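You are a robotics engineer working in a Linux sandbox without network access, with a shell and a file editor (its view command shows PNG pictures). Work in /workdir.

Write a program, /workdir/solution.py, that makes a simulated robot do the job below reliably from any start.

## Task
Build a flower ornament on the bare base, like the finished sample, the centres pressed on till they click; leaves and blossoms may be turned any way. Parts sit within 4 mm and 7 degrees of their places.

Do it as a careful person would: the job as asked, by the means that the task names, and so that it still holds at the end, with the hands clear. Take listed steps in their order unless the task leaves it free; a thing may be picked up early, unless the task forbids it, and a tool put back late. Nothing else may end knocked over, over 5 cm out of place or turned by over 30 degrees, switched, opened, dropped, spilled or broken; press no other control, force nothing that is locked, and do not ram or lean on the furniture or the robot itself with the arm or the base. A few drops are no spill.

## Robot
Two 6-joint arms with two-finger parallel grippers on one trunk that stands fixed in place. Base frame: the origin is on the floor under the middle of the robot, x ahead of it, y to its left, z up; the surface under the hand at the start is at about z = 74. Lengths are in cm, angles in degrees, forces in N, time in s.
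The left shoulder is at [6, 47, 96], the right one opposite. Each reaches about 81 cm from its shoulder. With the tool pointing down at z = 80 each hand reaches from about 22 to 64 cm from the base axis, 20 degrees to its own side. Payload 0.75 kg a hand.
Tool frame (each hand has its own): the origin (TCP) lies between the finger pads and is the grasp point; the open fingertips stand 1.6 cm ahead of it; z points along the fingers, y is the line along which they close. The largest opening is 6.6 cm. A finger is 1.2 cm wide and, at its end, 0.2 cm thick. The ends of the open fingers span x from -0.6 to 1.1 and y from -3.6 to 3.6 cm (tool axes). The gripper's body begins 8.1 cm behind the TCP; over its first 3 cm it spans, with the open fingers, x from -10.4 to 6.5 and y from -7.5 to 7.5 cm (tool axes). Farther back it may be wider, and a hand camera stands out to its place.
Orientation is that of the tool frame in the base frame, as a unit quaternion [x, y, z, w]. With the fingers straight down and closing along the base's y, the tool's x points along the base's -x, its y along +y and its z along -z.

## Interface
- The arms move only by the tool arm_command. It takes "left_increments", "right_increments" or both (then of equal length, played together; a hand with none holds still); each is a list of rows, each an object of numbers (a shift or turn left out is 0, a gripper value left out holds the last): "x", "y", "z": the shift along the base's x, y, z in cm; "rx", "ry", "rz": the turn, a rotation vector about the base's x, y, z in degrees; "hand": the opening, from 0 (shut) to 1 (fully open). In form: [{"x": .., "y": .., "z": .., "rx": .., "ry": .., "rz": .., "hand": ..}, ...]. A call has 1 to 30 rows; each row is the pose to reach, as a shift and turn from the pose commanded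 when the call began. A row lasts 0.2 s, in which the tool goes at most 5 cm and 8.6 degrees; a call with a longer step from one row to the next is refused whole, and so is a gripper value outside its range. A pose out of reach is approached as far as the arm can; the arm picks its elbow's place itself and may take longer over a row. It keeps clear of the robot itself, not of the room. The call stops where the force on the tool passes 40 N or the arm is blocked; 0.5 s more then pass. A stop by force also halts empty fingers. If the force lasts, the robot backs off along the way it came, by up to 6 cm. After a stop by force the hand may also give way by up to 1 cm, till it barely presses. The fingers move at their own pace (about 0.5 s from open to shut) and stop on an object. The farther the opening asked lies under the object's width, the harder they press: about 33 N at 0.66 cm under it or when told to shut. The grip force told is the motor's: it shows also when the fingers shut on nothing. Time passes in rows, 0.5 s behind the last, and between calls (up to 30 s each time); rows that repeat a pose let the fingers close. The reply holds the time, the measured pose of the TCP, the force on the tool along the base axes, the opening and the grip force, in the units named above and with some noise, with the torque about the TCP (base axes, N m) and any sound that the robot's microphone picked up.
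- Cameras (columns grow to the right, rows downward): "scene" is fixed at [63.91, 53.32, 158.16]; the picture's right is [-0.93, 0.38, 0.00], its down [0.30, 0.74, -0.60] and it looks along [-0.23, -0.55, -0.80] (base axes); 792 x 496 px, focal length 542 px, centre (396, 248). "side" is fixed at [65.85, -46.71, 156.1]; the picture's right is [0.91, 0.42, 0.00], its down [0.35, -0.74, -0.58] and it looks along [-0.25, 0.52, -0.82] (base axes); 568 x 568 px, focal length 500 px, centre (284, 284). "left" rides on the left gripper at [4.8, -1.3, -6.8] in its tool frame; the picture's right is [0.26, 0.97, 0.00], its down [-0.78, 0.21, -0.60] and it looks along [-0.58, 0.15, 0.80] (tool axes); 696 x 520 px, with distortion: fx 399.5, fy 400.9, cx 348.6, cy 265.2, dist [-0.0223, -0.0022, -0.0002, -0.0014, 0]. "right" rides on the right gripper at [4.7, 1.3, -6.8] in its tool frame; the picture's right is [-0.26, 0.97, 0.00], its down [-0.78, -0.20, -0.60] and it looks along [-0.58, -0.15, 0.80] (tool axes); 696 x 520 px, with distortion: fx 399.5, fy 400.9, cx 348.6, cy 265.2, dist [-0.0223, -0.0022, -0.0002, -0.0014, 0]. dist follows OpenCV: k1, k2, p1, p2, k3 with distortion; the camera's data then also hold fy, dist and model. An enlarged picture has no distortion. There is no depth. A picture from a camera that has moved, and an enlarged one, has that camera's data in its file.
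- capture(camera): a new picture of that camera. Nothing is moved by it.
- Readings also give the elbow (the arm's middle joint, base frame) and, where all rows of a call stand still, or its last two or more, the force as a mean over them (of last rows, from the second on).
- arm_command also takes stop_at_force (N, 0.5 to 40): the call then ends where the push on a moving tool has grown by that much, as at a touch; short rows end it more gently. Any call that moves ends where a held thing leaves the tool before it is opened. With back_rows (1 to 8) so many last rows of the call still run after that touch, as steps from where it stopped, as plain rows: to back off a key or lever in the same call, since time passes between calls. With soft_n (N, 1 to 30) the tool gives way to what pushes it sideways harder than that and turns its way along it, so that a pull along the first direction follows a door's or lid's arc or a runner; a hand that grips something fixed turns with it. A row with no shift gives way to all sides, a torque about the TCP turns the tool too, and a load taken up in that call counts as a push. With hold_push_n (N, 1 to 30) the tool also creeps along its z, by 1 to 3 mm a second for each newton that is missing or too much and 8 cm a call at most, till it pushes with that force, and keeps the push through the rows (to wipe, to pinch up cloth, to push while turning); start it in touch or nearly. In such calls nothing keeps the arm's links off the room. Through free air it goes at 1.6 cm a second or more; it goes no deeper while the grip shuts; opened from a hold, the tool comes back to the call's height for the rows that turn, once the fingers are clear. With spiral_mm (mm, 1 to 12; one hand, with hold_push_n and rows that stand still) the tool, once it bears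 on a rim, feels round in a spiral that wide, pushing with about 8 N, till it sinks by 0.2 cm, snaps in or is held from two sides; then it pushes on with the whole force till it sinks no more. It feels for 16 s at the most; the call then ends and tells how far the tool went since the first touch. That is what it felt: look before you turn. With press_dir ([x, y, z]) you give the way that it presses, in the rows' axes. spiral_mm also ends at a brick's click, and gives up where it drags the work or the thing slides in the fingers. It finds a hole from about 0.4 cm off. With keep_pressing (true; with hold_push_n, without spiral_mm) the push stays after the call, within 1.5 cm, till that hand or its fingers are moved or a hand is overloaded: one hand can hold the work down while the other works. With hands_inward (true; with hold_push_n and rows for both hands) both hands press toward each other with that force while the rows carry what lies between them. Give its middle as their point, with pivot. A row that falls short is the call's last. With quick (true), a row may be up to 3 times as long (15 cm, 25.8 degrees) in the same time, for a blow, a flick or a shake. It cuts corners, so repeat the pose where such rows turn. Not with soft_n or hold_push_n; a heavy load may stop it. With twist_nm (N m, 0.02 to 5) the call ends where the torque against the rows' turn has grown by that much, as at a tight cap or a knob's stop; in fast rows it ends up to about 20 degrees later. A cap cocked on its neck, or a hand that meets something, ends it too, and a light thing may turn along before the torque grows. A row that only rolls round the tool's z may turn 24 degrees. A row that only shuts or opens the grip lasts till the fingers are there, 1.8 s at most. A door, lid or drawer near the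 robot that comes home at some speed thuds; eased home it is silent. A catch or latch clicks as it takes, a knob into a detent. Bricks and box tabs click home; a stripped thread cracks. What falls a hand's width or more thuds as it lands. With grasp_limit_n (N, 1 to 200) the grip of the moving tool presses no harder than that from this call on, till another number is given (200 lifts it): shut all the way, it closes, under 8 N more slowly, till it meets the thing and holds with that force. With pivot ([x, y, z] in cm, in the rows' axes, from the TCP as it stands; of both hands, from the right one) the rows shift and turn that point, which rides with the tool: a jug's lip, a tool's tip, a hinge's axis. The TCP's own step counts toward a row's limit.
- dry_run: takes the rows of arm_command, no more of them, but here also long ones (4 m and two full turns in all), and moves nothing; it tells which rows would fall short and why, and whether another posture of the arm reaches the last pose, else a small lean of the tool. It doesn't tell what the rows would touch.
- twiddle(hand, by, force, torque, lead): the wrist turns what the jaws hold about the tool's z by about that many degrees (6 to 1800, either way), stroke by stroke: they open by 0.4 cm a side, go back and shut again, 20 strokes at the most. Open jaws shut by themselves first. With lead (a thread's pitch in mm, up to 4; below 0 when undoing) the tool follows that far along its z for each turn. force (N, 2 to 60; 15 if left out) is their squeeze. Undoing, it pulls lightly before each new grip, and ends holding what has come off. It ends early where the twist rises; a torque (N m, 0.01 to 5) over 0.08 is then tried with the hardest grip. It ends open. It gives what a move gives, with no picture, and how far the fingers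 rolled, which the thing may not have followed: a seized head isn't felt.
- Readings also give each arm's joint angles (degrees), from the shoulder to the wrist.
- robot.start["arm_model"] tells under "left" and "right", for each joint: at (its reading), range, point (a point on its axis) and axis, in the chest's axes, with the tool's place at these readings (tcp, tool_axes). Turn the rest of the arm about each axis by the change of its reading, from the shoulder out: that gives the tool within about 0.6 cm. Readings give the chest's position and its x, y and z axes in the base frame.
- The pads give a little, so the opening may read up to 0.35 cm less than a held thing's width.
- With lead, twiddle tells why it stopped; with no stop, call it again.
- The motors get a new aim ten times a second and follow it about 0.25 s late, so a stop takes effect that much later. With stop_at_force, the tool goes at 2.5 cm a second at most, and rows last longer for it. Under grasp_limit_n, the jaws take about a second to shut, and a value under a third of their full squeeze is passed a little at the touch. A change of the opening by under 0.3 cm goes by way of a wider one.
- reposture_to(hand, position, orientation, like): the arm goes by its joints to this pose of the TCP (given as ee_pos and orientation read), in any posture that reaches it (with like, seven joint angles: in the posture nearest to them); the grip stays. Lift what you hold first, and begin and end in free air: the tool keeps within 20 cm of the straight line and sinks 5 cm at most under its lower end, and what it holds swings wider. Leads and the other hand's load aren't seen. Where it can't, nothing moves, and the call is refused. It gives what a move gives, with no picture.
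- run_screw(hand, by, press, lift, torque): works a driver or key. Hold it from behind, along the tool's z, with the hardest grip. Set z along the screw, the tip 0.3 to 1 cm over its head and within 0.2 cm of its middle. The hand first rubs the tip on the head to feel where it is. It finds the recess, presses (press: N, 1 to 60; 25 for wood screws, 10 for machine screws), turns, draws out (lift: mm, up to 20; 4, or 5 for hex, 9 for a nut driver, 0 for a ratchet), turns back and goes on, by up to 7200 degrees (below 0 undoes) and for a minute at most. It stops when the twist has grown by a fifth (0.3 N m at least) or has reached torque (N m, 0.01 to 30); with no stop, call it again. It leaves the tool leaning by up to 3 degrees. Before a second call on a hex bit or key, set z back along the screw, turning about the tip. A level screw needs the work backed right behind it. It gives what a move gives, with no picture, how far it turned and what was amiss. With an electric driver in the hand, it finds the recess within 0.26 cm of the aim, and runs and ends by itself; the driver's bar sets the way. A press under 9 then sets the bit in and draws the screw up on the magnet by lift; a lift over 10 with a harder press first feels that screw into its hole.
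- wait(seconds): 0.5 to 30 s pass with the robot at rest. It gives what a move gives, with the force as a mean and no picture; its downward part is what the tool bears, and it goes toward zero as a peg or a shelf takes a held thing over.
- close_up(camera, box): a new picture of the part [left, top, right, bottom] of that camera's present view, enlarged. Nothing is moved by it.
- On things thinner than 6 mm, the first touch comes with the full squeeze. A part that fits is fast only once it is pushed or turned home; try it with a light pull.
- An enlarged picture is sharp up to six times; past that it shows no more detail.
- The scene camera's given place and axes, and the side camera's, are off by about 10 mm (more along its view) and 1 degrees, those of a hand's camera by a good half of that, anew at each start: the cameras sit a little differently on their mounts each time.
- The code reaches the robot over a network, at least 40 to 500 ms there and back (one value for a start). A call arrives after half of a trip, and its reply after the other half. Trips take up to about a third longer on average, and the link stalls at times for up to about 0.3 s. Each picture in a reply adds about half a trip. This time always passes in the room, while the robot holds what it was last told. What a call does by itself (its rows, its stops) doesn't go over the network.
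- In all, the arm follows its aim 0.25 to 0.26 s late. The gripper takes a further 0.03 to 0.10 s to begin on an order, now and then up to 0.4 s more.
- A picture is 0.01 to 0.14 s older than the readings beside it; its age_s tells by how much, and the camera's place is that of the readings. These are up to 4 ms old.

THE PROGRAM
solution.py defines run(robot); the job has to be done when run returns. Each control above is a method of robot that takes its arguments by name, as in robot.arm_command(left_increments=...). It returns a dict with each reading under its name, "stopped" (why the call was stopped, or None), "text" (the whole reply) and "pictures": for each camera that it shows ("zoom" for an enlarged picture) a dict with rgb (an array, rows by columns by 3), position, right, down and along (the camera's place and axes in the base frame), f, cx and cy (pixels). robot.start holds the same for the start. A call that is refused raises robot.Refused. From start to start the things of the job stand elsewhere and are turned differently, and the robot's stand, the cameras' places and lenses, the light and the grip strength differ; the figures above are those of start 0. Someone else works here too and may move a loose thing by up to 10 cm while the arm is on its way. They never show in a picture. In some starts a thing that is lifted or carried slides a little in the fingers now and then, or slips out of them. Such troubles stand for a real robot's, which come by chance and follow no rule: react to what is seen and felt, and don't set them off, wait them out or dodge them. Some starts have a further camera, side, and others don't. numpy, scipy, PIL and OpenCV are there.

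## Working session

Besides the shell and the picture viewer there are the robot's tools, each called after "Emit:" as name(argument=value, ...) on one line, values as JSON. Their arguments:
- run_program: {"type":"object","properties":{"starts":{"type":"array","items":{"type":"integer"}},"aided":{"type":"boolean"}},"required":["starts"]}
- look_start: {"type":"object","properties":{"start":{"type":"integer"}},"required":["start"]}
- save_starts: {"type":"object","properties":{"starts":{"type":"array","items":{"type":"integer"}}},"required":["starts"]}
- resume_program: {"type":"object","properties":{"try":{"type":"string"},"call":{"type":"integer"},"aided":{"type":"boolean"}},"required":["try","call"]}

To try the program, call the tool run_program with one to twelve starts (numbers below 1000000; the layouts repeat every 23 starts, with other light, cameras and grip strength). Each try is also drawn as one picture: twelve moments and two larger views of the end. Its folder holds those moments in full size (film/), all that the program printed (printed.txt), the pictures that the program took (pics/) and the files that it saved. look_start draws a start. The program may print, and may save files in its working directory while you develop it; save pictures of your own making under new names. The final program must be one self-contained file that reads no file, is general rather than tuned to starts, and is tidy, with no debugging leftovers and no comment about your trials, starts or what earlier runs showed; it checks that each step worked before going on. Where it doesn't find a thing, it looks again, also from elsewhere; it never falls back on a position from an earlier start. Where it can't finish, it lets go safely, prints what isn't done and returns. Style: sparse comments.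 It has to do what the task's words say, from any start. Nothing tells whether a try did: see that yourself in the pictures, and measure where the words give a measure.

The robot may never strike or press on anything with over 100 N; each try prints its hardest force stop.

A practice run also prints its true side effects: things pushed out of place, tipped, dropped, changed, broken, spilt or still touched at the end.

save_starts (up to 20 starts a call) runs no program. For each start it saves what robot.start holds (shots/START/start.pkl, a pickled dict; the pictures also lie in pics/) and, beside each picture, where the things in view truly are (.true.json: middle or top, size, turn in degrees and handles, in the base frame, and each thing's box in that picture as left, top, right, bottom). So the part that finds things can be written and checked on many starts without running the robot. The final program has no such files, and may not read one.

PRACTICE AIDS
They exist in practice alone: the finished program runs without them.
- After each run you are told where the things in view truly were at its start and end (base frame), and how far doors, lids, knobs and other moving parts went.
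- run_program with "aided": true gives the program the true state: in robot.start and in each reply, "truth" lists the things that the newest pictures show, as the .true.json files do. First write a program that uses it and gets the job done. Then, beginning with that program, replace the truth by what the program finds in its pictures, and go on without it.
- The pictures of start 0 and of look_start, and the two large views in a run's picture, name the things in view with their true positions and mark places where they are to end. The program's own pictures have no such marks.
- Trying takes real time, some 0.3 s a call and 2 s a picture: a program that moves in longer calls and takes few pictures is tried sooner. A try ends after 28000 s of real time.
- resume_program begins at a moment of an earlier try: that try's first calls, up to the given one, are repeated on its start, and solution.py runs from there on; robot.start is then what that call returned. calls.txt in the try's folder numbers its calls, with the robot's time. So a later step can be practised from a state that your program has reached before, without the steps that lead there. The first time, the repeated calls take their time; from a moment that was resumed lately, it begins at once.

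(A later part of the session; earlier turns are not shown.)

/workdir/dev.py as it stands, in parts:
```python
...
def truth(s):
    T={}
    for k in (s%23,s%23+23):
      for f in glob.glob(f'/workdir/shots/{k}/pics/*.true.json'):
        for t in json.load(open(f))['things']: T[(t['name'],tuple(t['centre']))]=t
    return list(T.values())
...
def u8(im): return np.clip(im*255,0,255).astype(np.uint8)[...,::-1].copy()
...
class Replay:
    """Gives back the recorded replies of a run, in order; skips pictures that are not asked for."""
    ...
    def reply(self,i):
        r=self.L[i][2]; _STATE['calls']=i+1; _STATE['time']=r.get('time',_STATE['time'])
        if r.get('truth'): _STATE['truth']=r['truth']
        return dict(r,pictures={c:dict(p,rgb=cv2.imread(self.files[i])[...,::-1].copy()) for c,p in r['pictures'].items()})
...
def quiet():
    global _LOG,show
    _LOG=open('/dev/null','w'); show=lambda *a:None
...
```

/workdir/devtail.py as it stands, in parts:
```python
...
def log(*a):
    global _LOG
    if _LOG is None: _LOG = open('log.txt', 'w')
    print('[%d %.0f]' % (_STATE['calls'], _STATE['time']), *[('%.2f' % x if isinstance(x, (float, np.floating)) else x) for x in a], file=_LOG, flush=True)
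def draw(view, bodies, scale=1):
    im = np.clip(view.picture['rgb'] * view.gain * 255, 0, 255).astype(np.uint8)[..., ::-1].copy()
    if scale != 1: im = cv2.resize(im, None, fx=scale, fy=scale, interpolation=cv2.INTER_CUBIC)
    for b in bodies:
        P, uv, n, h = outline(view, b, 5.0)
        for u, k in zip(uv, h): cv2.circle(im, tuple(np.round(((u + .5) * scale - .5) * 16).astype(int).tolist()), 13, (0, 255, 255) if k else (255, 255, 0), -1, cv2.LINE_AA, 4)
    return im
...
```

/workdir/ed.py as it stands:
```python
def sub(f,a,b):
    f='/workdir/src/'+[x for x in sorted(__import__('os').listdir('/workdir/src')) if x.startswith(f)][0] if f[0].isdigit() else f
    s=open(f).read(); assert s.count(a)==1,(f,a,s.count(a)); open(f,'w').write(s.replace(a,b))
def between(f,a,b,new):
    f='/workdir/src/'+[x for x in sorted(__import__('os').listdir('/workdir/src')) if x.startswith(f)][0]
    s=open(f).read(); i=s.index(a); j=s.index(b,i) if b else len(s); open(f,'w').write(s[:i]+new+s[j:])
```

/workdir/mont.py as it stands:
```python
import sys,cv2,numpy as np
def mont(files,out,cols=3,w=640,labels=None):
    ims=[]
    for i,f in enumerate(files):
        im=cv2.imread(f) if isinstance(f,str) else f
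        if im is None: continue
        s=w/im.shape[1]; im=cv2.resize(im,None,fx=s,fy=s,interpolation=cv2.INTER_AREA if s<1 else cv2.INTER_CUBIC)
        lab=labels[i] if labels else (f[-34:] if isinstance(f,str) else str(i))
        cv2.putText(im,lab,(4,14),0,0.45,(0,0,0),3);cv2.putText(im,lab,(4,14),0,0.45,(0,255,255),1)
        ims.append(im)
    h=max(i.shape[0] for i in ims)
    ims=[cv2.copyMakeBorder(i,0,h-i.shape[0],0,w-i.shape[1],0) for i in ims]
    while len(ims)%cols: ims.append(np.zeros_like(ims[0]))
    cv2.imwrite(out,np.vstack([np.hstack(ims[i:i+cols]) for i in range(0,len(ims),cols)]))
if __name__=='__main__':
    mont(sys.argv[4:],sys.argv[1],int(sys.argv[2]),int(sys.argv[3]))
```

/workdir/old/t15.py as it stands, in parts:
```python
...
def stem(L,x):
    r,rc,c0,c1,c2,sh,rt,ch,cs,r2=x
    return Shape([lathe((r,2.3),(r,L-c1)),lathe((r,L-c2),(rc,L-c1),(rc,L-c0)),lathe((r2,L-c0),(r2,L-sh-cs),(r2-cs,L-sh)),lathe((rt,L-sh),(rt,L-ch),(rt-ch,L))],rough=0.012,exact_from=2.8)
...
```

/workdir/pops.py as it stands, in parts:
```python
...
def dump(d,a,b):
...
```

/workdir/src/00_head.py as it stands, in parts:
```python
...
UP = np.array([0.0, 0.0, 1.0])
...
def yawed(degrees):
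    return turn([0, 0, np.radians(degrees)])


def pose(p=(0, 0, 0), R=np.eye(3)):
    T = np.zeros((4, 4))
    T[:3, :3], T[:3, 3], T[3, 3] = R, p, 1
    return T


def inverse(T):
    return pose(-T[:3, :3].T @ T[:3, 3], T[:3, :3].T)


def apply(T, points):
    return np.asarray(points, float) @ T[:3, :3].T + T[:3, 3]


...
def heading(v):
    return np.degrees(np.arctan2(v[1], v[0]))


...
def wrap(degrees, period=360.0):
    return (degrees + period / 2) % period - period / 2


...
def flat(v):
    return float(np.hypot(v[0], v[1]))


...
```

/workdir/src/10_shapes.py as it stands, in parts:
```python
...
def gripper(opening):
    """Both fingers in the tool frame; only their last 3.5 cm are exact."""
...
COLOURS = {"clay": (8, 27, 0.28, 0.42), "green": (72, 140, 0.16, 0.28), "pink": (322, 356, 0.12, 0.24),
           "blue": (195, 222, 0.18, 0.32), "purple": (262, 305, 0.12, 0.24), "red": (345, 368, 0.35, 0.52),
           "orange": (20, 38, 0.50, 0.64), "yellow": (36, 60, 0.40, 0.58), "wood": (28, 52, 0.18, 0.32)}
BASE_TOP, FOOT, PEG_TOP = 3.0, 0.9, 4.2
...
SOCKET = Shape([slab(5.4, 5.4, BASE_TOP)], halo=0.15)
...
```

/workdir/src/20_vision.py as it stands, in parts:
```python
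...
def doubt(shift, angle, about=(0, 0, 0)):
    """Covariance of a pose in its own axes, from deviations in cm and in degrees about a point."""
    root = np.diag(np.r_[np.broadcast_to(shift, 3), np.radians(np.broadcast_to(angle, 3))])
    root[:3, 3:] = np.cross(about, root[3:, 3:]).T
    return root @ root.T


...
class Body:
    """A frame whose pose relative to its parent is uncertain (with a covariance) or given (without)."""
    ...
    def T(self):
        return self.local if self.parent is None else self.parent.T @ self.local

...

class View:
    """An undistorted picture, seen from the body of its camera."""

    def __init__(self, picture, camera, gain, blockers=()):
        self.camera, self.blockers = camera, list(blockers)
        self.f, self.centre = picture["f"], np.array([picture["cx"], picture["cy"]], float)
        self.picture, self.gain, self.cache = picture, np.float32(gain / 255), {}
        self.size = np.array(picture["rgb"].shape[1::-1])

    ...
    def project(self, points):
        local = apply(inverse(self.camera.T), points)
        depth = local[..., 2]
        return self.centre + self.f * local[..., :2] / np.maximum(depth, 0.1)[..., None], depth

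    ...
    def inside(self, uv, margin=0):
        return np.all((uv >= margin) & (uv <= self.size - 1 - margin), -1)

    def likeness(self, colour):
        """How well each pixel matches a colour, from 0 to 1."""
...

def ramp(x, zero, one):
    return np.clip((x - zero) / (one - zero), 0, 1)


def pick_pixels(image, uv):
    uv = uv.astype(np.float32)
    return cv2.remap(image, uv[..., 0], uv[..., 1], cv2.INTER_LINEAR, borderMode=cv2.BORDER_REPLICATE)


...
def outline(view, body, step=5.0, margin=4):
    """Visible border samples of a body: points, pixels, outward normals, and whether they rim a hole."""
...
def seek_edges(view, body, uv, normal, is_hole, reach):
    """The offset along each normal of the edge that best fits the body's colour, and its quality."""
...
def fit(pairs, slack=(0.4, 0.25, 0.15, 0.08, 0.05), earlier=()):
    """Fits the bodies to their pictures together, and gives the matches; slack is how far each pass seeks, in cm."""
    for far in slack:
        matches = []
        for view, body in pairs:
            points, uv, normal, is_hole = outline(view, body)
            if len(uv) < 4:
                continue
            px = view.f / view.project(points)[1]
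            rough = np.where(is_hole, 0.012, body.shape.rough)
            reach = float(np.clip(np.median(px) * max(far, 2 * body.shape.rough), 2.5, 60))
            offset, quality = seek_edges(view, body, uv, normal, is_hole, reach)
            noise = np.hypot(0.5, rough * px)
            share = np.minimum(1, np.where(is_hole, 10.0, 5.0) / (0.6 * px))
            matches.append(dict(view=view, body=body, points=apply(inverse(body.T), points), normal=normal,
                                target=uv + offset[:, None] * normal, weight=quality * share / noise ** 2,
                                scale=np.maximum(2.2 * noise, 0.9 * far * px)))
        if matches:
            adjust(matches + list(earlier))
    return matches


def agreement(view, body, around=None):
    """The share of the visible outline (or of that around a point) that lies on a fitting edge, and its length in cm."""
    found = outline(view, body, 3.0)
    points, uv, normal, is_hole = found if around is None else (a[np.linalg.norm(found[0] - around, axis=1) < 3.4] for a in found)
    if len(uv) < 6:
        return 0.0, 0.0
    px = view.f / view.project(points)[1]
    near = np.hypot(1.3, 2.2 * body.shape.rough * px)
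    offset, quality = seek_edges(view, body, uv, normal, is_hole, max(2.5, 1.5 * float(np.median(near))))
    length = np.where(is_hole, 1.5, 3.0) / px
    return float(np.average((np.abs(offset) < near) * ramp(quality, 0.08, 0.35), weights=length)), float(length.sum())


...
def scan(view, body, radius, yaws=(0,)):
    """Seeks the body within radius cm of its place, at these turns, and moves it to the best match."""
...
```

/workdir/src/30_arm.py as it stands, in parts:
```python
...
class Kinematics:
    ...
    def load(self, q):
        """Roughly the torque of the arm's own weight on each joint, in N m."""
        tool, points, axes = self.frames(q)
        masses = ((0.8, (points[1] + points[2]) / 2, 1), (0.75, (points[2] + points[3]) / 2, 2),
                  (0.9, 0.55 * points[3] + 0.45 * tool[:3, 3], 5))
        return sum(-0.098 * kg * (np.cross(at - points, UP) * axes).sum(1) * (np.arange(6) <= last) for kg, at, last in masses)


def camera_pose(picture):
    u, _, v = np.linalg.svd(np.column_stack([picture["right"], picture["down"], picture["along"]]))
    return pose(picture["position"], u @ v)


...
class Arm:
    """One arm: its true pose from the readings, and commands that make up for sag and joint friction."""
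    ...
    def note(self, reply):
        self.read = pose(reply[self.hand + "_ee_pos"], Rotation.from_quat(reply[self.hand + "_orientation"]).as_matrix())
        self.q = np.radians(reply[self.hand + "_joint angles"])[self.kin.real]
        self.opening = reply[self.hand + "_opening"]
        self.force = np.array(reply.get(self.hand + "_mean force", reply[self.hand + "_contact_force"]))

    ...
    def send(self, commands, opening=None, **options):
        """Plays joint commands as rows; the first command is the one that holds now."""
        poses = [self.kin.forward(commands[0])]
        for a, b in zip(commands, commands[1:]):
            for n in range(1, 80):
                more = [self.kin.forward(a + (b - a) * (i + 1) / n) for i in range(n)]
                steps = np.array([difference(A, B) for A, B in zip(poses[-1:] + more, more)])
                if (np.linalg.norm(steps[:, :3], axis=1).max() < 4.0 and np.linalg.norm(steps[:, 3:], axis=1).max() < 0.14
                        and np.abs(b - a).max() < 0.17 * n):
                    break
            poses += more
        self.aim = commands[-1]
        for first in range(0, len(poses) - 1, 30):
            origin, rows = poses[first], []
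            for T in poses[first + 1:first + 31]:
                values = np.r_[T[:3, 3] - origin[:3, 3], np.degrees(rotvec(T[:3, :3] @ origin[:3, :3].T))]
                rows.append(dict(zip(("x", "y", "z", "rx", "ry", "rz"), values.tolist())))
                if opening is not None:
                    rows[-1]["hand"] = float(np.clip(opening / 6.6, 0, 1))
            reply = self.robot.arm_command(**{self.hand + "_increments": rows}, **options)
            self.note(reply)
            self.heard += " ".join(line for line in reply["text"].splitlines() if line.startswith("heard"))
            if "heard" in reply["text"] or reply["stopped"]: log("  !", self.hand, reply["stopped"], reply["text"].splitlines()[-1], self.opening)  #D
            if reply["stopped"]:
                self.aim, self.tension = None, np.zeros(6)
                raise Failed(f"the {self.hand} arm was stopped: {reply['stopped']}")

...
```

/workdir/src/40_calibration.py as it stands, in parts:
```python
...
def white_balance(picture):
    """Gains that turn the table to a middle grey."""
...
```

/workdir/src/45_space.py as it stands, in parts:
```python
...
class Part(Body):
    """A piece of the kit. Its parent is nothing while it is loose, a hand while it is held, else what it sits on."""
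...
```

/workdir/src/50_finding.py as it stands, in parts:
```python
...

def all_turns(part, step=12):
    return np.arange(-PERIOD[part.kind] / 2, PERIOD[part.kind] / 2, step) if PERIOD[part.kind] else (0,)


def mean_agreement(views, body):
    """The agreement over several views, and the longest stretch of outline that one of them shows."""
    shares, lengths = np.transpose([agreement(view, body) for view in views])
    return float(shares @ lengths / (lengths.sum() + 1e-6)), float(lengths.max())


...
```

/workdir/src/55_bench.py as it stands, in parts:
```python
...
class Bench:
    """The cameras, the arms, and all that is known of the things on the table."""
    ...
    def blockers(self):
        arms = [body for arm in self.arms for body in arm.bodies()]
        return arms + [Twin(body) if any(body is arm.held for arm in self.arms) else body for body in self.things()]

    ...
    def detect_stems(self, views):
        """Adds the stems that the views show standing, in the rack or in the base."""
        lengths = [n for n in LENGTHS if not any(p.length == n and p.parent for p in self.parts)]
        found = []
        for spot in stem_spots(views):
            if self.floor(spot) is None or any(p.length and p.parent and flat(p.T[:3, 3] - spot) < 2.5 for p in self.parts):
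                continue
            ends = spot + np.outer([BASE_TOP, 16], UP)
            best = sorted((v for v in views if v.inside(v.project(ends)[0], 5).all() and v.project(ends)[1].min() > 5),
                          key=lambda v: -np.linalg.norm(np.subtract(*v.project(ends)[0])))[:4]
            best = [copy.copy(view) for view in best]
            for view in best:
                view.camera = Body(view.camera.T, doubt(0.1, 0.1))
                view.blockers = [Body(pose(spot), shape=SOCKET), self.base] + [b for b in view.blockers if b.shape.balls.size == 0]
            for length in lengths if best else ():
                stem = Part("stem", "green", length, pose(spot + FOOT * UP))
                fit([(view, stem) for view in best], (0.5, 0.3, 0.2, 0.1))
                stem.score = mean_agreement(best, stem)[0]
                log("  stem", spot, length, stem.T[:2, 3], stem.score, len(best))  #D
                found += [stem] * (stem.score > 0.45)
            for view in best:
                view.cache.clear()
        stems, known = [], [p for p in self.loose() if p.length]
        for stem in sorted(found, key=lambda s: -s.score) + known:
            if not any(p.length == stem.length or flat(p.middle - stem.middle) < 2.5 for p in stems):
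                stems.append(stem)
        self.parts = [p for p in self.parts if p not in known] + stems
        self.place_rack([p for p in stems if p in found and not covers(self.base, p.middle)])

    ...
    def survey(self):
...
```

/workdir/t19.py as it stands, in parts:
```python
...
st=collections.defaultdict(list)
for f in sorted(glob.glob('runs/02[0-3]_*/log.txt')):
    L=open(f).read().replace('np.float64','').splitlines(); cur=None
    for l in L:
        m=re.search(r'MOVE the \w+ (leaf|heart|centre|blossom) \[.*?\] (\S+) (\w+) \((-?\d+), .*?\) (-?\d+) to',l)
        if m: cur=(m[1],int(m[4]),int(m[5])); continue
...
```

```bash
cd /workdir && cat > t22.py <<'E'
import sys
from dev import *
if len(sys.argv)>1:
    exec(open('old/src_023/20_vision.py').read())
import re
quiet()
out=collections.defaultdict(list)
for d in sorted(glob.glob('runs/02[23]_*')):
    R=Replay(d); G={n:white_balance(p) for n,p in R.start['pictures'].items()}
    cur=None; n=0
    for line in open(d+'/log.txt'):
        if 'MOVE' in line:
            w=line.split('MOVE the ')[1].split(); cur=('stem','green',float(w[0])) if w[1]=='cm' else (w[1],w[0],None); first=True
        m=re.match(r'\[(\d+) \d+\]\s+locate \w+ \[([^\]]*)\] (\S+) (\S+)',line)
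        if not m: continue
        i=int(m[1])-1; old=float(m[4]); n+=1
        if cur[0] in('leaf','centre') and old>0.7 and n%3: continue
        name,kw,r=R.L[i]; p=R.reply(i)['pictures']['zoom']; hand=kw['camera']
        cam=Body(camera_pose(p),doubt(0.8,3)); rr=[l[2] for l in R.L[:i] if l[0]=='arm_command'][-1]
        A=Arm(R,hand); fr=Body(inverse(A.nominal_mount),None,cam,gripper(round(rr[hand+'_opening'],1)))
        v=View(p,cam,G[hand],[fr]); part=Part(*cur,pose(np.array(m[2].split(),float),yawed(float(m[3])))); part.covariance=None
        if cur[2]: v.blockers.append(Body(pose([*part.T[:2,3],74]),shape=SOCKET))
        scan(v,part,3); fit([(v,part)],(0.5,0.3,0.2,0.12,0.08,0.05))
        out[d[5:],cur[1] if cur[0]=='blossom' else cur[0]].append(agreement(v,part)[0])
pickle.dump(dict(out),open('t22_%d.pkl'%len(sys.argv),'wb'))
E
(python3 t22.py & python3 t22.py old; wait) 2>&1 | tail; python3 - <<'E'
import pickle,numpy as np
a=pickle.load(open('/workdir/t22_1.pkl','rb')); b=pickle.load(open('/workdir/t22_2.pkl','rb'))
for k in a:
    x,y=np.array(a[k]),np.array(b[k])
    if np.abs(x-y).max()>0.06 or x.min()<0.6: print(k,'old',y.round(2),'new',x.round(2))
print(np.mean([v for k in a for v in a[k]]),np.mean([v for k in b for v in b[k]]))
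E
```

```text
('022_start11', 'leaf') old [0.04 0.83 1.  ] new [0.04 0.83 1.  ]
('022_start11', 'stem') old [1.   0.85 0.99 0.87 0.88 0.52 0.88 0.55 0.91 0.47 0.52 0.49 0.9  0.41
 0.89 0.47 0.92 0.58 0.   0.31 0.   0.28 0.   0.26 0.   0.3  0.   0.28
 0.   0.27 0.   0.27 0.   0.28 0.   0.29 0.   0.29 0.   0.28 0.   0.3 ] new [1.   0.99 1.   0.99 0.94 0.62 0.96 0.6  0.93 0.61 0.54 0.67 0.92 0.6
 0.9  0.61 0.93 0.67 0.   0.52 0.   0.47 0.   0.55 0.   0.51 0.   0.54
 0.   0.56 0.   0.54 0.   0.51 0.   0.54 0.   0.58 0.   0.52 0.   0.48]
('022_start12', 'stem') old [0.98 0.96 0.97 0.98 1.   1.   0.94 0.94 0.  ] new [0.98 0.96 0.98 0.98 1.   0.99 0.93 0.94 0.  ]
('022_start13', 'heart') old [0.99 0.   0.99 0.98 1.   0.99] new [0.99 0.   0.99 0.98 1.   0.99]
('022_start14', 'heart') old [0.94 0.   0.98 0.95 0.99 0.98 0.99 0.99] new [0.94 0.   0.98 0.95 0.99 0.98 0.99 0.99]
('022_start15', 'leaf') old [1.   0.59 0.67 0.56 0.68 0.55] new [1.   0.58 0.68 0.56 0.68 0.55]
('022_start17', 'leaf') old [0.28 0.98 0.99] new [0.28 0.98 0.99]
('022_start20', 'purple') old [0.99 1.   0.26 0.18] new [0.99 1.   0.26 0.18]
('022_start21', 'leaf') old [0.49 0.86 1.   0.99 0.86] new [0.49 0.86 1.   0.99 0.86]
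('022_start21', 'stem') old [1.   1.   0.99 0.94 0.85 0.92 0.   0.   1.   0.99] new [1.   1.   1.   0.95 0.85 0.92 0.   0.   1.   1.  ]
('022_start21', 'purple') old [0.84 0.8 ] new [0.96 0.88]
('022_start22', 'leaf') old [0.78 0.45 0.71 0.96 0.98] new [0.77 0.46 0.71 0.96 0.97]
('022_start22', 'stem') old [0.99 0.97 0.99 0.96 0.94 0.98 0.71 1.  ] new [0.99 0.98 0.99 0.96 0.93 0.98 0.92 1.  ]
('022_start22', 'purple') old [0.53 0.5 ] new [0.63 0.77]
('022_start7', 'purple') old [0.85 0.8 ] new [0.79 0.79]
('023_start20', 'leaf') old [1.   1.   1.   0.99 0.06 1.   1.  ] new [1.   1.   1.   0.99 0.06 1.   1.  ]
('023_start20', 'stem') old [1.   1.   0.99 0.93 1.   1.   0.98 0.95] new [1.   1.   0.99 1.   1.   1.   0.98 0.95]
0.8748131392804184 0.8630864622994017
```

```bash
cd /workdir && cat > t21.py <<'E'
from dev import *
ims=[]
for d,i,sort,T in (('022_start11',787,('stem','green',15.6),pose([53.6,14.33,74.86])),('022_start22',524,('blossom','purple',None),pose([50.26,-30.94,73.98],yawed(29)))):
    R=Replay('runs/'+d); G={n:white_balance(p) for n,p in R.start['pictures'].items()}
    name,kw,r=R.L[i]; p=R.reply(i)['pictures']['zoom']; hand=kw['camera']
    cam=Body(camera_pose(p),doubt(0.8,3)); rr=[l[2] for l in R.L[:i] if l[0]=='arm_command'][-1]
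    A=Arm(R,hand); fr=Body(inverse(A.nominal_mount),None,cam,gripper(round(rr[hand+'_opening'],1)))
    v=View(p,cam,G[hand],[fr]); part=Part(*sort,T); part.covariance=None
    if sort[2]: v.blockers.append(Body(pose([*part.T[:2,3],74]),shape=SOCKET))
    scan(v,part,3); fit([(v,part)],(0.5,0.3,0.2,0.12,0.08,0.05)); print(agreement(v,part))
    im=u8(v.rgb**0.5); P,uv,n,h=outline(v,part,3.0); off,q=seek_edges(v,part,uv,n,h,3)
    for u,o,qq in zip(uv,off,q): cv2.circle(im,tuple(np.round(u).astype(int).tolist()),1,(0,int(255*min(1,qq/0.35)),int(255*(1-min(1,qq/0.35)))),-1)
    ims.append(np.hstack([im,u8(np.repeat(v.likeness(sort[1])[...,None],3,2))]))
cv2.imwrite('o.png',np.vstack(ims))
E
python3 t21.py
```

```text
(0.3413255113414067, 14.00521919715079)
(0.6312188278832405, 19.719564100471395)
```

View /workdir/o.png

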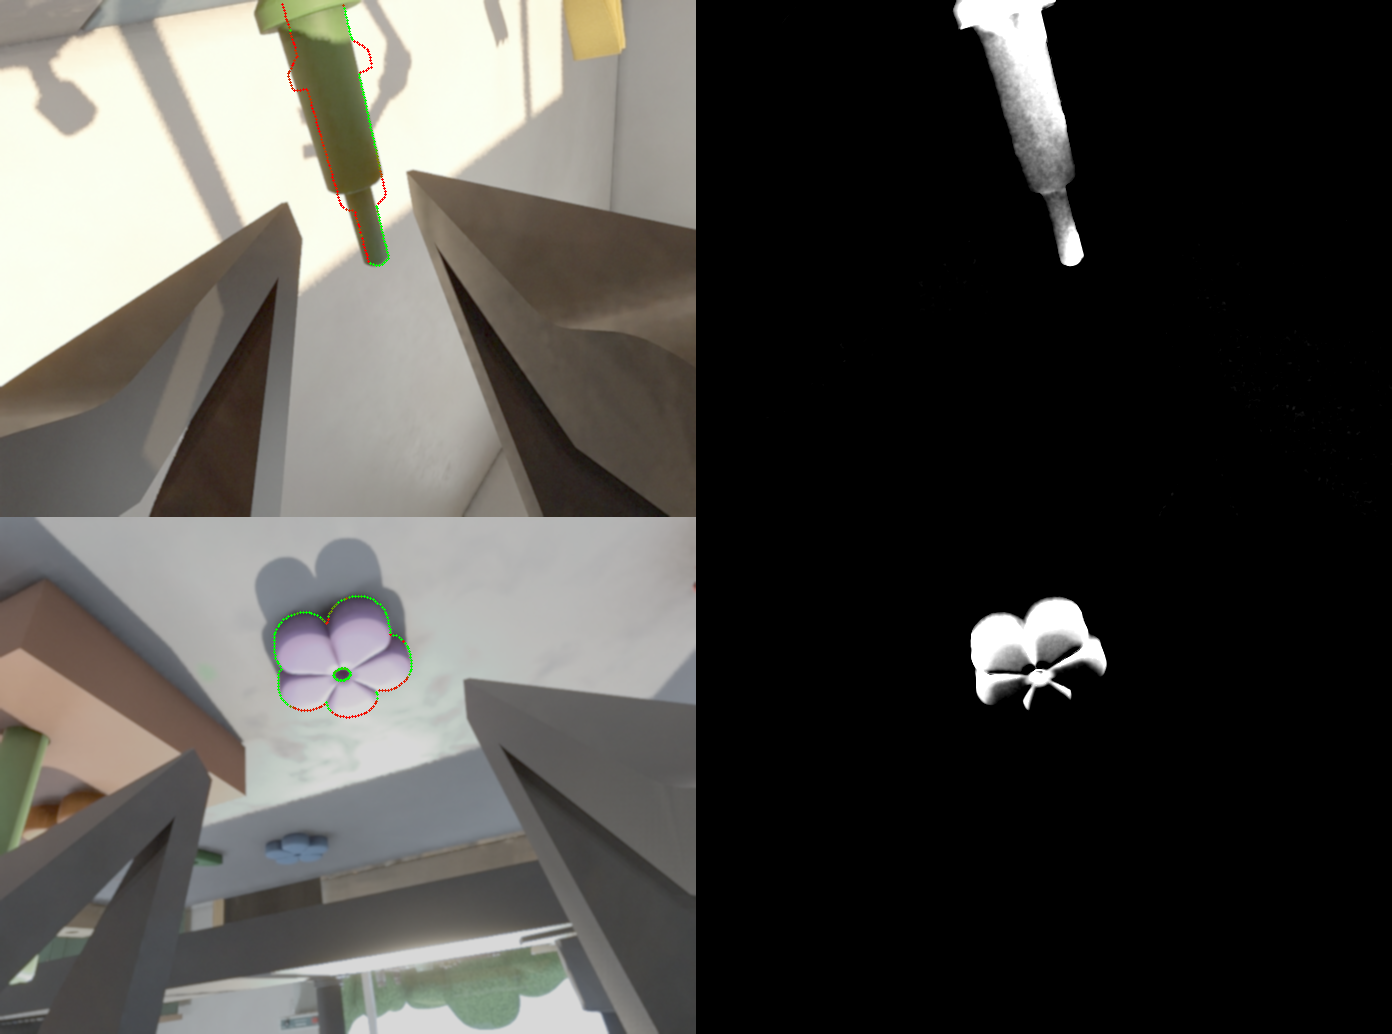

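```bash
cd /workdir && cat > e1.py <<'E'
from ed import *
sub('20','''    length = np.where(is_hole, 1.5, 3.0) / px
    return float(np.average((np.abs(offset) < near) * ramp(quality, 0.08, 0.35), weights=length)), float(length.sum())''',
'''    hit, length = (np.abs(offset) < near) * ramp(quality, 0.08, 0.35), np.where(is_hole, 1.5, 3.0) / px
    if body.colour in COLOURS:
        length *= 1 - 0.6 * (1 - hit) * pick_pixels(view.likeness("glare"), (uv - 2 * normal)[None])[0]
    return float(np.average(hit, weights=length)), float(length.sum())''')
E
python3 e1.py; grep -E "  stem |part the.*stem" runs/022_start12/log.txt | head -40; python3 - <<'E'
from dev import *
for t in truth(12):
    if 'stem' in t['name'] or 'base' in t['name']: print(t['name'],t['centre'],t['yaw'])
E
for d in runs/02[0-3]_*; do echo $d $(grep -E "part the.*stem" $d/log.txt | awk '{print $5, $NF}'); done
```

```text
[46 80]   stem [36.75 25.75 74.  ] 9.60 [36.67 25.55] 0.81 4
[46 80]   stem [36.75 25.75 74.  ] 11.60 [36.71 25.82] 0.41 4
[46 80]   stem [36.75 25.75 74.  ] 13.60 [36.77 25.75] 0.34 4
[46 80]   stem [36.75 25.75 74.  ] 15.60 [36.75 25.74] 0.33 4
[46 80]   stem [42.   26.75 74.  ] 9.60 [42.14 26.98] 0.51 4
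[46 80]   stem [42.   26.75 74.  ] 11.60 [42.12 26.93] 0.54 4
[46 80]   stem [42.   26.75 74.  ] 13.60 [42.3  27.24] 0.63 4
[46 80]   stem [42.   26.75 74.  ] 15.60 [41.7  26.26] 0.84 4
[46 80]   stem [47.25 27.75 74.  ] 9.60 [47.59 28.11] 0.38 4
[46 80]   stem [47.25 27.75 74.  ] 11.60 [47.53 27.95] 0.55 4
[46 80]   stem [47.25 27.75 74.  ] 13.60 [47.1  27.39] 0.63 4
[46 80]   stem [47.25 27.75 74.  ] 15.60 [48.03 28.7 ] 0.44 4
[46 80]   stem [31.25 24.75 74.  ] 9.60 [31.44 24.78] 0.69 4
[46 80]   stem [31.25 24.75 74.  ] 11.60 [31.36 24.61] 0.95 4
[46 80]   stem [31.25 24.75 74.  ] 13.60 [31.24 24.45] 0.65 4
[46 80]   stem [31.25 24.75 74.  ] 15.60 [31.27 24.63] 0.47 4
[46 80]   stem [43.75 29.5  74.  ] 9.60 [43.79 29.67] 0.45 4
[46 80]   stem [43.75 29.5  74.  ] 11.60 [43.29 28.94] 0.56 4
[46 80]   stem [43.75 29.5  74.  ] 13.60 [43.01 28.44] 0.75 4
[46 80]   stem [43.75 29.5  74.  ] 15.60 [43.26 28.92] 0.62 4
[46 80]   stem [45.25 32.5  74.  ] 9.60 [45.33 32.46] 0.47 4
[46 80]   stem [45.25 32.5  74.  ] 11.60 [44.85 31.72] 0.50 4
[46 80]   stem [45.25 32.5  74.  ] 13.60 [44.92 31.78] 0.52 4
[46 80]   stem [45.25 32.5  74.  ] 15.60 [43.86 29.79] 0.58 4
[46 80]   stem [47.   35.25 74.  ] 9.60 [46.52 34.65] 0.50 4
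[46 80]   stem [47.   35.25 74.  ] 11.60 [46.57 34.74] 0.49 4
[46 80]   stem [47.   35.25 74.  ] 13.60 [46.05 33.95] 0.50 4
[46 80]   stem [47.   35.25 74.  ] 15.60 [45.94 33.61] 0.51 4
[46 80]   stem [49.25 30.5  74.  ] 9.60 [49.82 31.02] 0.53 4
[46 80]   stem [49.25 30.5  74.  ] 11.60 [49.08 30.06] 0.66 4
[46 80]   stem [49.25 30.5  74.  ] 13.60 [49.87 31.14] 0.64 4
[46 80]   stem [49.25 30.5  74.  ] 15.60 [49.13 30.21] 0.61 4
[55 80] part the 11.6 cm stem [31.36 24.61] 0.00 0.95
[55 80] part the 15.6 cm stem [41.7  26.26] 0.00 0.84
[55 80] part the 9.6 cm stem [36.67 25.55] -0.00 0.81
[55 80] part the 13.6 cm stem [43.01 28.44] 0.00 0.75
[511 1037]   stem [47.25 27.75 74.  ] 13.60 [47.29 27.72] 0.96 3
[511 1037]   stem [47.25 27.75 74.  ] 15.60 [47.39 27.68] 0.87 3
[511 1037]   stem [49.25 30.5  74.  ] 13.60 [49.56 30.39] 0.27 3
[511 1037]   stem [49.25 30.5  74.  ] 15.60 [48.69 29.39] 0.34 3
bare clay base [45.5, 4.2, 76.2] 96.0
short stem [31.2, 24.5, 80.7] -79.0
tallest stem [41.8, 26.5, 82.7] -79.0
shortest stem [36.5, 25.5, 79.7] -79.0
tall stem [47.1, 27.6, 81.7] -79.0
runs/020_start0 11.6 0.92 13.6 0.85 15.6 0.81 9.6 0.80
runs/020_start1 15.6 0.96 11.6 0.96 9.6 0.92 13.6 0.84
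runs/020_start10 11.6 1.00 9.6 0.98 15.6 0.94 13.6 0.90
runs/020_start2 11.6 1.00 13.6 0.98 15.6 0.89 9.6 0.87
runs/020_start3 15.6 0.97 11.6 0.94 9.6 0.91 13.6 0.88
runs/020_start4 13.6 0.99 15.6 0.98 11.6 0.97 9.6 0.87
runs/020_start5 13.6 0.98 15.6 0.96 11.6 0.91 9.6 0.79
runs/020_start6 13.6 1.00 15.6 0.97 9.6 0.93 11.6 0.91
runs/020_start8 13.6 1.00 11.6 0.99 9.6 0.98 15.6 0.97
runs/020_start9 9.6 0.99 11.6 0.99 15.6 0.93 13.6 0.89
runs/021_start0
runs/021_start2
runs/021_start3
runs/021_start5
runs/021_start6
runs/021_start8
runs/022_start11 11.6 0.99 9.6 0.97 15.6 0.95 13.6 0.91
runs/022_start12 11.6 0.95 15.6 0.84 9.6 0.81 13.6 0.75
runs/022_start13 13.6 1.00 15.6 0.99 11.6 0.96 9.6 0.91
runs/022_start14 11.6 0.99 15.6 0.91 13.6 0.86 9.6 0.80
runs/022_start15 15.6 0.96 11.6 0.92 9.6 0.85 13.6 0.85
runs/022_start16 11.6 0.97 9.6 0.89 13.6 0.85 15.6 0.84
runs/022_start17 13.6 1.00 15.6 0.99 11.6 0.95 9.6 0.83
runs/022_start18 15.6 0.99 11.6 0.98 13.6 0.92 9.6 0.84
runs/022_start20 9.6 1.00 11.6 0.98 15.6 0.92 13.6 0.86
runs/022_start21 15.6 0.98 13.6 0.97 11.6 0.95 9.6 0.85
runs/022_start22 9.6 0.95 13.6 0.90 15.6 0.87 11.6 0.84
runs/022_start7 15.6 0.99 11.6 0.99 13.6 0.98 9.6 0.94
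runs/023_start20 9.6 1.00 11.6 0.98 15.6 0.92 13.6 0.86
```

```bash
cd /workdir && mkdir -p sv && cat > t23.py <<'E'
from dev import *
import dev
quiet()
def grab(self,views):
    for v in views: v.cache.clear()
    self.robot=None
    for a in self.arms: a.robot=None
    pickle.dump((self,views),open('sv/%s.pkl'%NAME,'wb')); raise Stop
Bench.detect_stems=grab
exec(open('old/src_023/20_vision.py').read().split('def ramp')[0].split('class View:')[0]) if 0 else None
for d in sorted(glob.glob('runs/02[02]_*'))[int(sys.argv[1])::2]:
    NAME=d[5:]
    try: Bench(Replay(d)).survey()
    except Stop: print(NAME,flush=True)
    except Exception as e: print(NAME,'ERR',repr(e))
E
time (python3 t23.py 0 & python3 t23.py 1; wait) 2>&1 | tail -30; du -sh sv
```

```text
020_start0
020_start1
020_start2
020_start10
020_start4
020_start3
020_start5
020_start6
020_start8
020_start9
022_start11
022_start12
022_start14
022_start13
022_start16
022_start15
022_start18
022_start17
022_start20
022_start21
022_start7
022_start22
509M	sv
real	5m17.770s
user	8m52.449s
sys	0m57.453s
```

```bash
cd /workdir && cat > e1.py <<'E'
from ed import *
between('55','''            ends = spot + np.outer([BASE_TOP, 16], UP)''','''            for view in best:
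                view.camera = Body''','''            best = [copy.copy(view) for view in views_round(views, spot)]
''')
sub('55','''                stem.score = mean_agreement(best, stem)[0]
                log("  stem", spot, length, stem.T[:2, 3], stem.score, len(best))  #D
''','''                stem.score = np.mean([mean_agreement(best, stem, around)[0] for around in (None, apply(stem.T, length * UP))])
                log("  stem", spot, length, stem.T[:2, 3], stem.score, len(best))  #D
''')
sub('50','''def mean_agreement(views, body):''','''def mean_agreement(views, body, around=None):''')
sub('50','''agreement(view, body) for view in views])
    return float(shares''','''agreement(view, body, around) for view in views])
    return float(shares''')
sub('50','''def all_turns(''','''def views_round(views, spot):
    """A few views that show a stem at this spot large, and from different sides."""
    ends, worth, chosen = spot + np.outer([BASE_TOP, 16], UP), {}, []
    for view in views:
        uv, depth = view.project(ends)
        if view.inside(uv, 5).all() and depth.min() > 5:
            worth[view] = np.linalg.norm(uv[0] - uv[1]) ** 0.5
    side = {view: heading(spot - view.camera.T[:3, 3]) for view in worth}
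    while worth and len(chosen) < 5:
        chosen.append(max(worth, key=worth.get))
        worth = {view: value * (1 - 0.8 * np.exp(-(wrap(side[view] - side[chosen[-1]], 180) / 20) ** 2))
                 for view, value in worth.items() if view is not chosen[-1]}
    return chosen


def all_turns(''')
E
python3 e1.py; cat > t24.py <<'E'
from dev import *
import dev
L=[]
dev.log=lambda *a: L.append(a)
n={'shortest':9.6,'short':11.6,'tall':13.6,'tallest':15.6}
for f in sorted(glob.glob('sv/*.pkl'))[int(sys.argv[1])::2]:
    b,views=pickle.load(open(f,'rb')); L.clear(); t=time.time()
    b.detect_stems(views); s=int(f.split('start')[1][:-4])
    tr={n[t['name'].split()[0]]:np.array(t['centre']) for t in truth(s) if 'stem' in t['name']}
    rows=[a for a in L if a[0]=='  stem']
    wrong=max([a[4] for a in rows if flat(a[3]-tr[a[2]][:2])>1],default=0)
    print(f[3:-4],' '.join('%.1f:%.2f(%.1f)'%(p.length,p.score,flat(p.T[:3,3]-tr[p.length])) for p in sorted(b.parts,key=lambda p:p.length)),'wrong %.2f'%wrong,'spots',len(rows)//4,'%.0fs'%(time.time()-t),flush=True)
E
(python3 t24.py 0 & python3 t24.py 1; wait) 2>&1 | sort
```

```text
    b.detect_stems(views); s=int(f.split('start')[1][:-4])
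    b.detect_stems(views); s=int(f.split('start')[1][:-4])
    ~~~~~~~~~~~~~~^^^^^^^
    ~~~~~~~~~~~~~~^^^^^^^
  File "/workdir/t24.py", line 8, in <module>
  File "/workdir/t24.py", line 8, in <module>
  File "<string>", line 1550, in detect_stems
  File "<string>", line 1550, in detect_stems
Traceback (most recent call last):
Traceback (most recent call last):
TypeError: can't multiply sequence by non-int of type 'numpy.bool'
TypeError: can't multiply sequence by non-int of type 'numpy.bool'
```

```bash
cd /workdir && python3 - <<'E'
from ed import *
sub('55','stem.score = np.mean([mean_agreement(best, stem, around)[0] for around in (None, apply(stem.T, length * UP))])','stem.score = sum(mean_agreement(best, stem, around)[0] for around in (None, apply(stem.T, length * UP))) / 2')
E
(python3 t24.py 0 & python3 t24.py 1; wait) 2>&1 | sort
```

```text
020_start0 9.6:0.84(0.4) 11.6:0.92(0.4) 13.6:0.90(0.6) 15.6:0.93(0.5) wrong 0.55 spots 4 10s
020_start1 9.6:0.92(0.2) 11.6:0.92(0.3) 13.6:0.90(0.2) 15.6:0.98(0.2) wrong 0.63 spots 4 11s
020_start10 9.6:0.97(1.1) 11.6:1.00(1.1) 13.6:0.93(1.1) 15.6:0.99(1.1) wrong 1.00 spots 4 11s
020_start2 9.6:0.87(0.1) 11.6:0.99(0.1) 13.6:0.91(0.2) 15.6:0.90(0.2) wrong 0.68 spots 4 10s
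020_start3 9.6:0.91(0.7) 11.6:0.90(0.6) 13.6:0.89(0.8) 15.6:0.98(0.8) wrong 0.83 spots 5 11s
020_start4 9.6:0.87(0.4) 11.6:0.94(0.5) 13.6:0.98(0.3) 15.6:0.98(0.4) wrong 0.57 spots 4 10s
020_start5 9.6:0.84(0.3) 11.6:0.79(0.3) 13.6:0.93(0.4) 15.6:0.99(0.3) wrong 0.51 spots 4 9s
020_start6 9.6:0.94(0.2) 11.6:0.90(0.1) 13.6:0.99(0.3) 15.6:0.99(0.2) wrong 0.55 spots 4 10s
020_start8 9.6:0.97(0.7) 11.6:0.99(0.6) 13.6:0.91(0.9) 15.6:0.96(0.8) wrong 0.68 spots 4 10s
020_start9 9.6:1.00(0.4) 11.6:0.99(0.4) 13.6:0.88(0.5) 15.6:0.94(0.4) wrong 0.53 spots 4 10s
022_start11 9.6:0.91(0.6) 11.6:1.00(0.6) 13.6:0.94(0.6) 15.6:0.97(0.6) wrong 0.64 spots 4 10s
022_start12 9.6:0.81(0.2) 11.6:0.95(0.2) 13.6:0.63(0.2) 15.6:0.85(0.1) wrong 0.75 spots 8 16s
022_start13 9.6:0.94(0.2) 11.6:0.95(0.2) 13.6:0.90(0.2) 15.6:0.99(0.2) wrong 0.53 spots 4 10s
022_start14 9.6:0.83(0.4) 11.6:0.96(0.2) 13.6:0.96(0.3) 15.6:0.97(0.3) wrong 0.60 spots 4 10s
022_start15 9.6:0.86(0.3) 11.6:0.99(0.3) 13.6:0.86(0.5) 15.6:0.98(0.4) wrong 0.65 spots 4 10s
022_start16 9.6:0.88(0.3) 11.6:0.90(0.3) 13.6:0.94(0.3) 15.6:0.93(0.3) wrong 0.57 spots 4 10s
022_start17 9.6:0.85(0.5) 11.6:0.95(0.5) 13.6:0.98(0.5) 15.6:0.92(0.5) wrong 0.54 spots 4 11s
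022_start18 9.6:0.89(0.6) 11.6:0.97(0.6) 13.6:0.98(0.6) 15.6:0.87(0.6) wrong 0.55 spots 4 11s
022_start20 9.6:1.00(0.2) 11.6:1.00(0.1) 13.6:0.88(0.3) 15.6:0.91(0.3) wrong 0.47 spots 4 10s
022_start21 9.6:0.89(0.3) 11.6:0.94(0.2) 13.6:0.97(0.3) 15.6:0.98(0.3) wrong 0.60 spots 4 10s
022_start22 9.6:0.91(0.4) 11.6:0.79(0.4) 13.6:0.93(0.4) 15.6:0.88(0.5) wrong 0.72 spots 5 12s
022_start7 9.6:0.99(0.1) 11.6:0.98(0.2) 13.6:0.99(0.2) 15.6:0.99(0.2) wrong 0.55 spots 5 11s
```

```bash
cd /workdir && cat > t25.py <<'E'
from dev import *
b,views=pickle.load(open('sv/022_start12.pkl','rb'))
spot=np.array([47.25,27.75,74]); ims=[]
print(len(views))
for v in views:
    uv,d=v.project(spot+np.outer([3,16],UP)); print(v.camera.T[:3,3],uv.ravel(),v.inside(uv,5))
for v in views_round(views,spot):
    st=Part('stem','green',13.6,pose([47.2,27.7,74.9])); im=draw(v,[st]); ims.append(cv2.resize(im,(696,520)))
ims+=[ims[0]*0]*(6-len(ims))
cv2.imwrite('o.png',np.vstack([np.hstack(ims[:3]),np.hstack(ims[3:])]))
E
python3 t25.py
```

```text
18
[ 32.23  13.65 109.08] [ 802.23 -175.86 1020.37  -98.15] [False False]
[ 43.45  21.98 111.18] [ 448.76  -81.1   514.26 -118.19] [False False]
[ 46.56  31.29 101.66] [ 350.86 -187.84  306.38  -84.45] [False False]
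[35.86 29.5  99.31] [ 762.14 -342.53  812.23    2.87] [False False]
[26.89 20.82 99.11] [ 862.86 -117.17  917.49  168.02] [False False]
[ 13.92   3.23 102.11] [844.81 172.96 987.12 331.21] [False False]
[18.27 12.86 99.04] [690.26 103.12 698.51 275.22] [False False]
[ 27.04  -1.66 109.33] [843.46  23.55 996.12 143.88] [False False]
[ 34.79 -23.19 102.1 ] [730.2  362.12 864.95 496.3 ] [False False]
[ 46.91 -27.83 109.52] [660.12 359.11 736.48 464.12] [ True False]
[ 26.27   2.47 108.27] [512.   132.77 559.68 233.11] [ True  True]
[ 23.48  -5.06 107.86] [562.36 172.72 616.97 268.3 ] [ True  True]
[22.46 -4.9  97.93] [572.62  95.95 616.75 221.36] [ True  True]
[ 20.2  -21.43  98.09] [811.75  43.03 880.   168.4 ] [False False]
[ 17.6  -22.61  97.96] [388.6  214.98 403.59 295.03] [ True  True]
[ 29.49 -32.43  97.63] [404.69 222.35 420.5  297.8 ] [ True  True]
[ 79.8   28.54 157.94] [496.36 384.84 511.85 353.49] [ True  True]
[ 21.76   5.14 173.48] [108.14 301.97  81.15 286.4 ] [ True  True]
```

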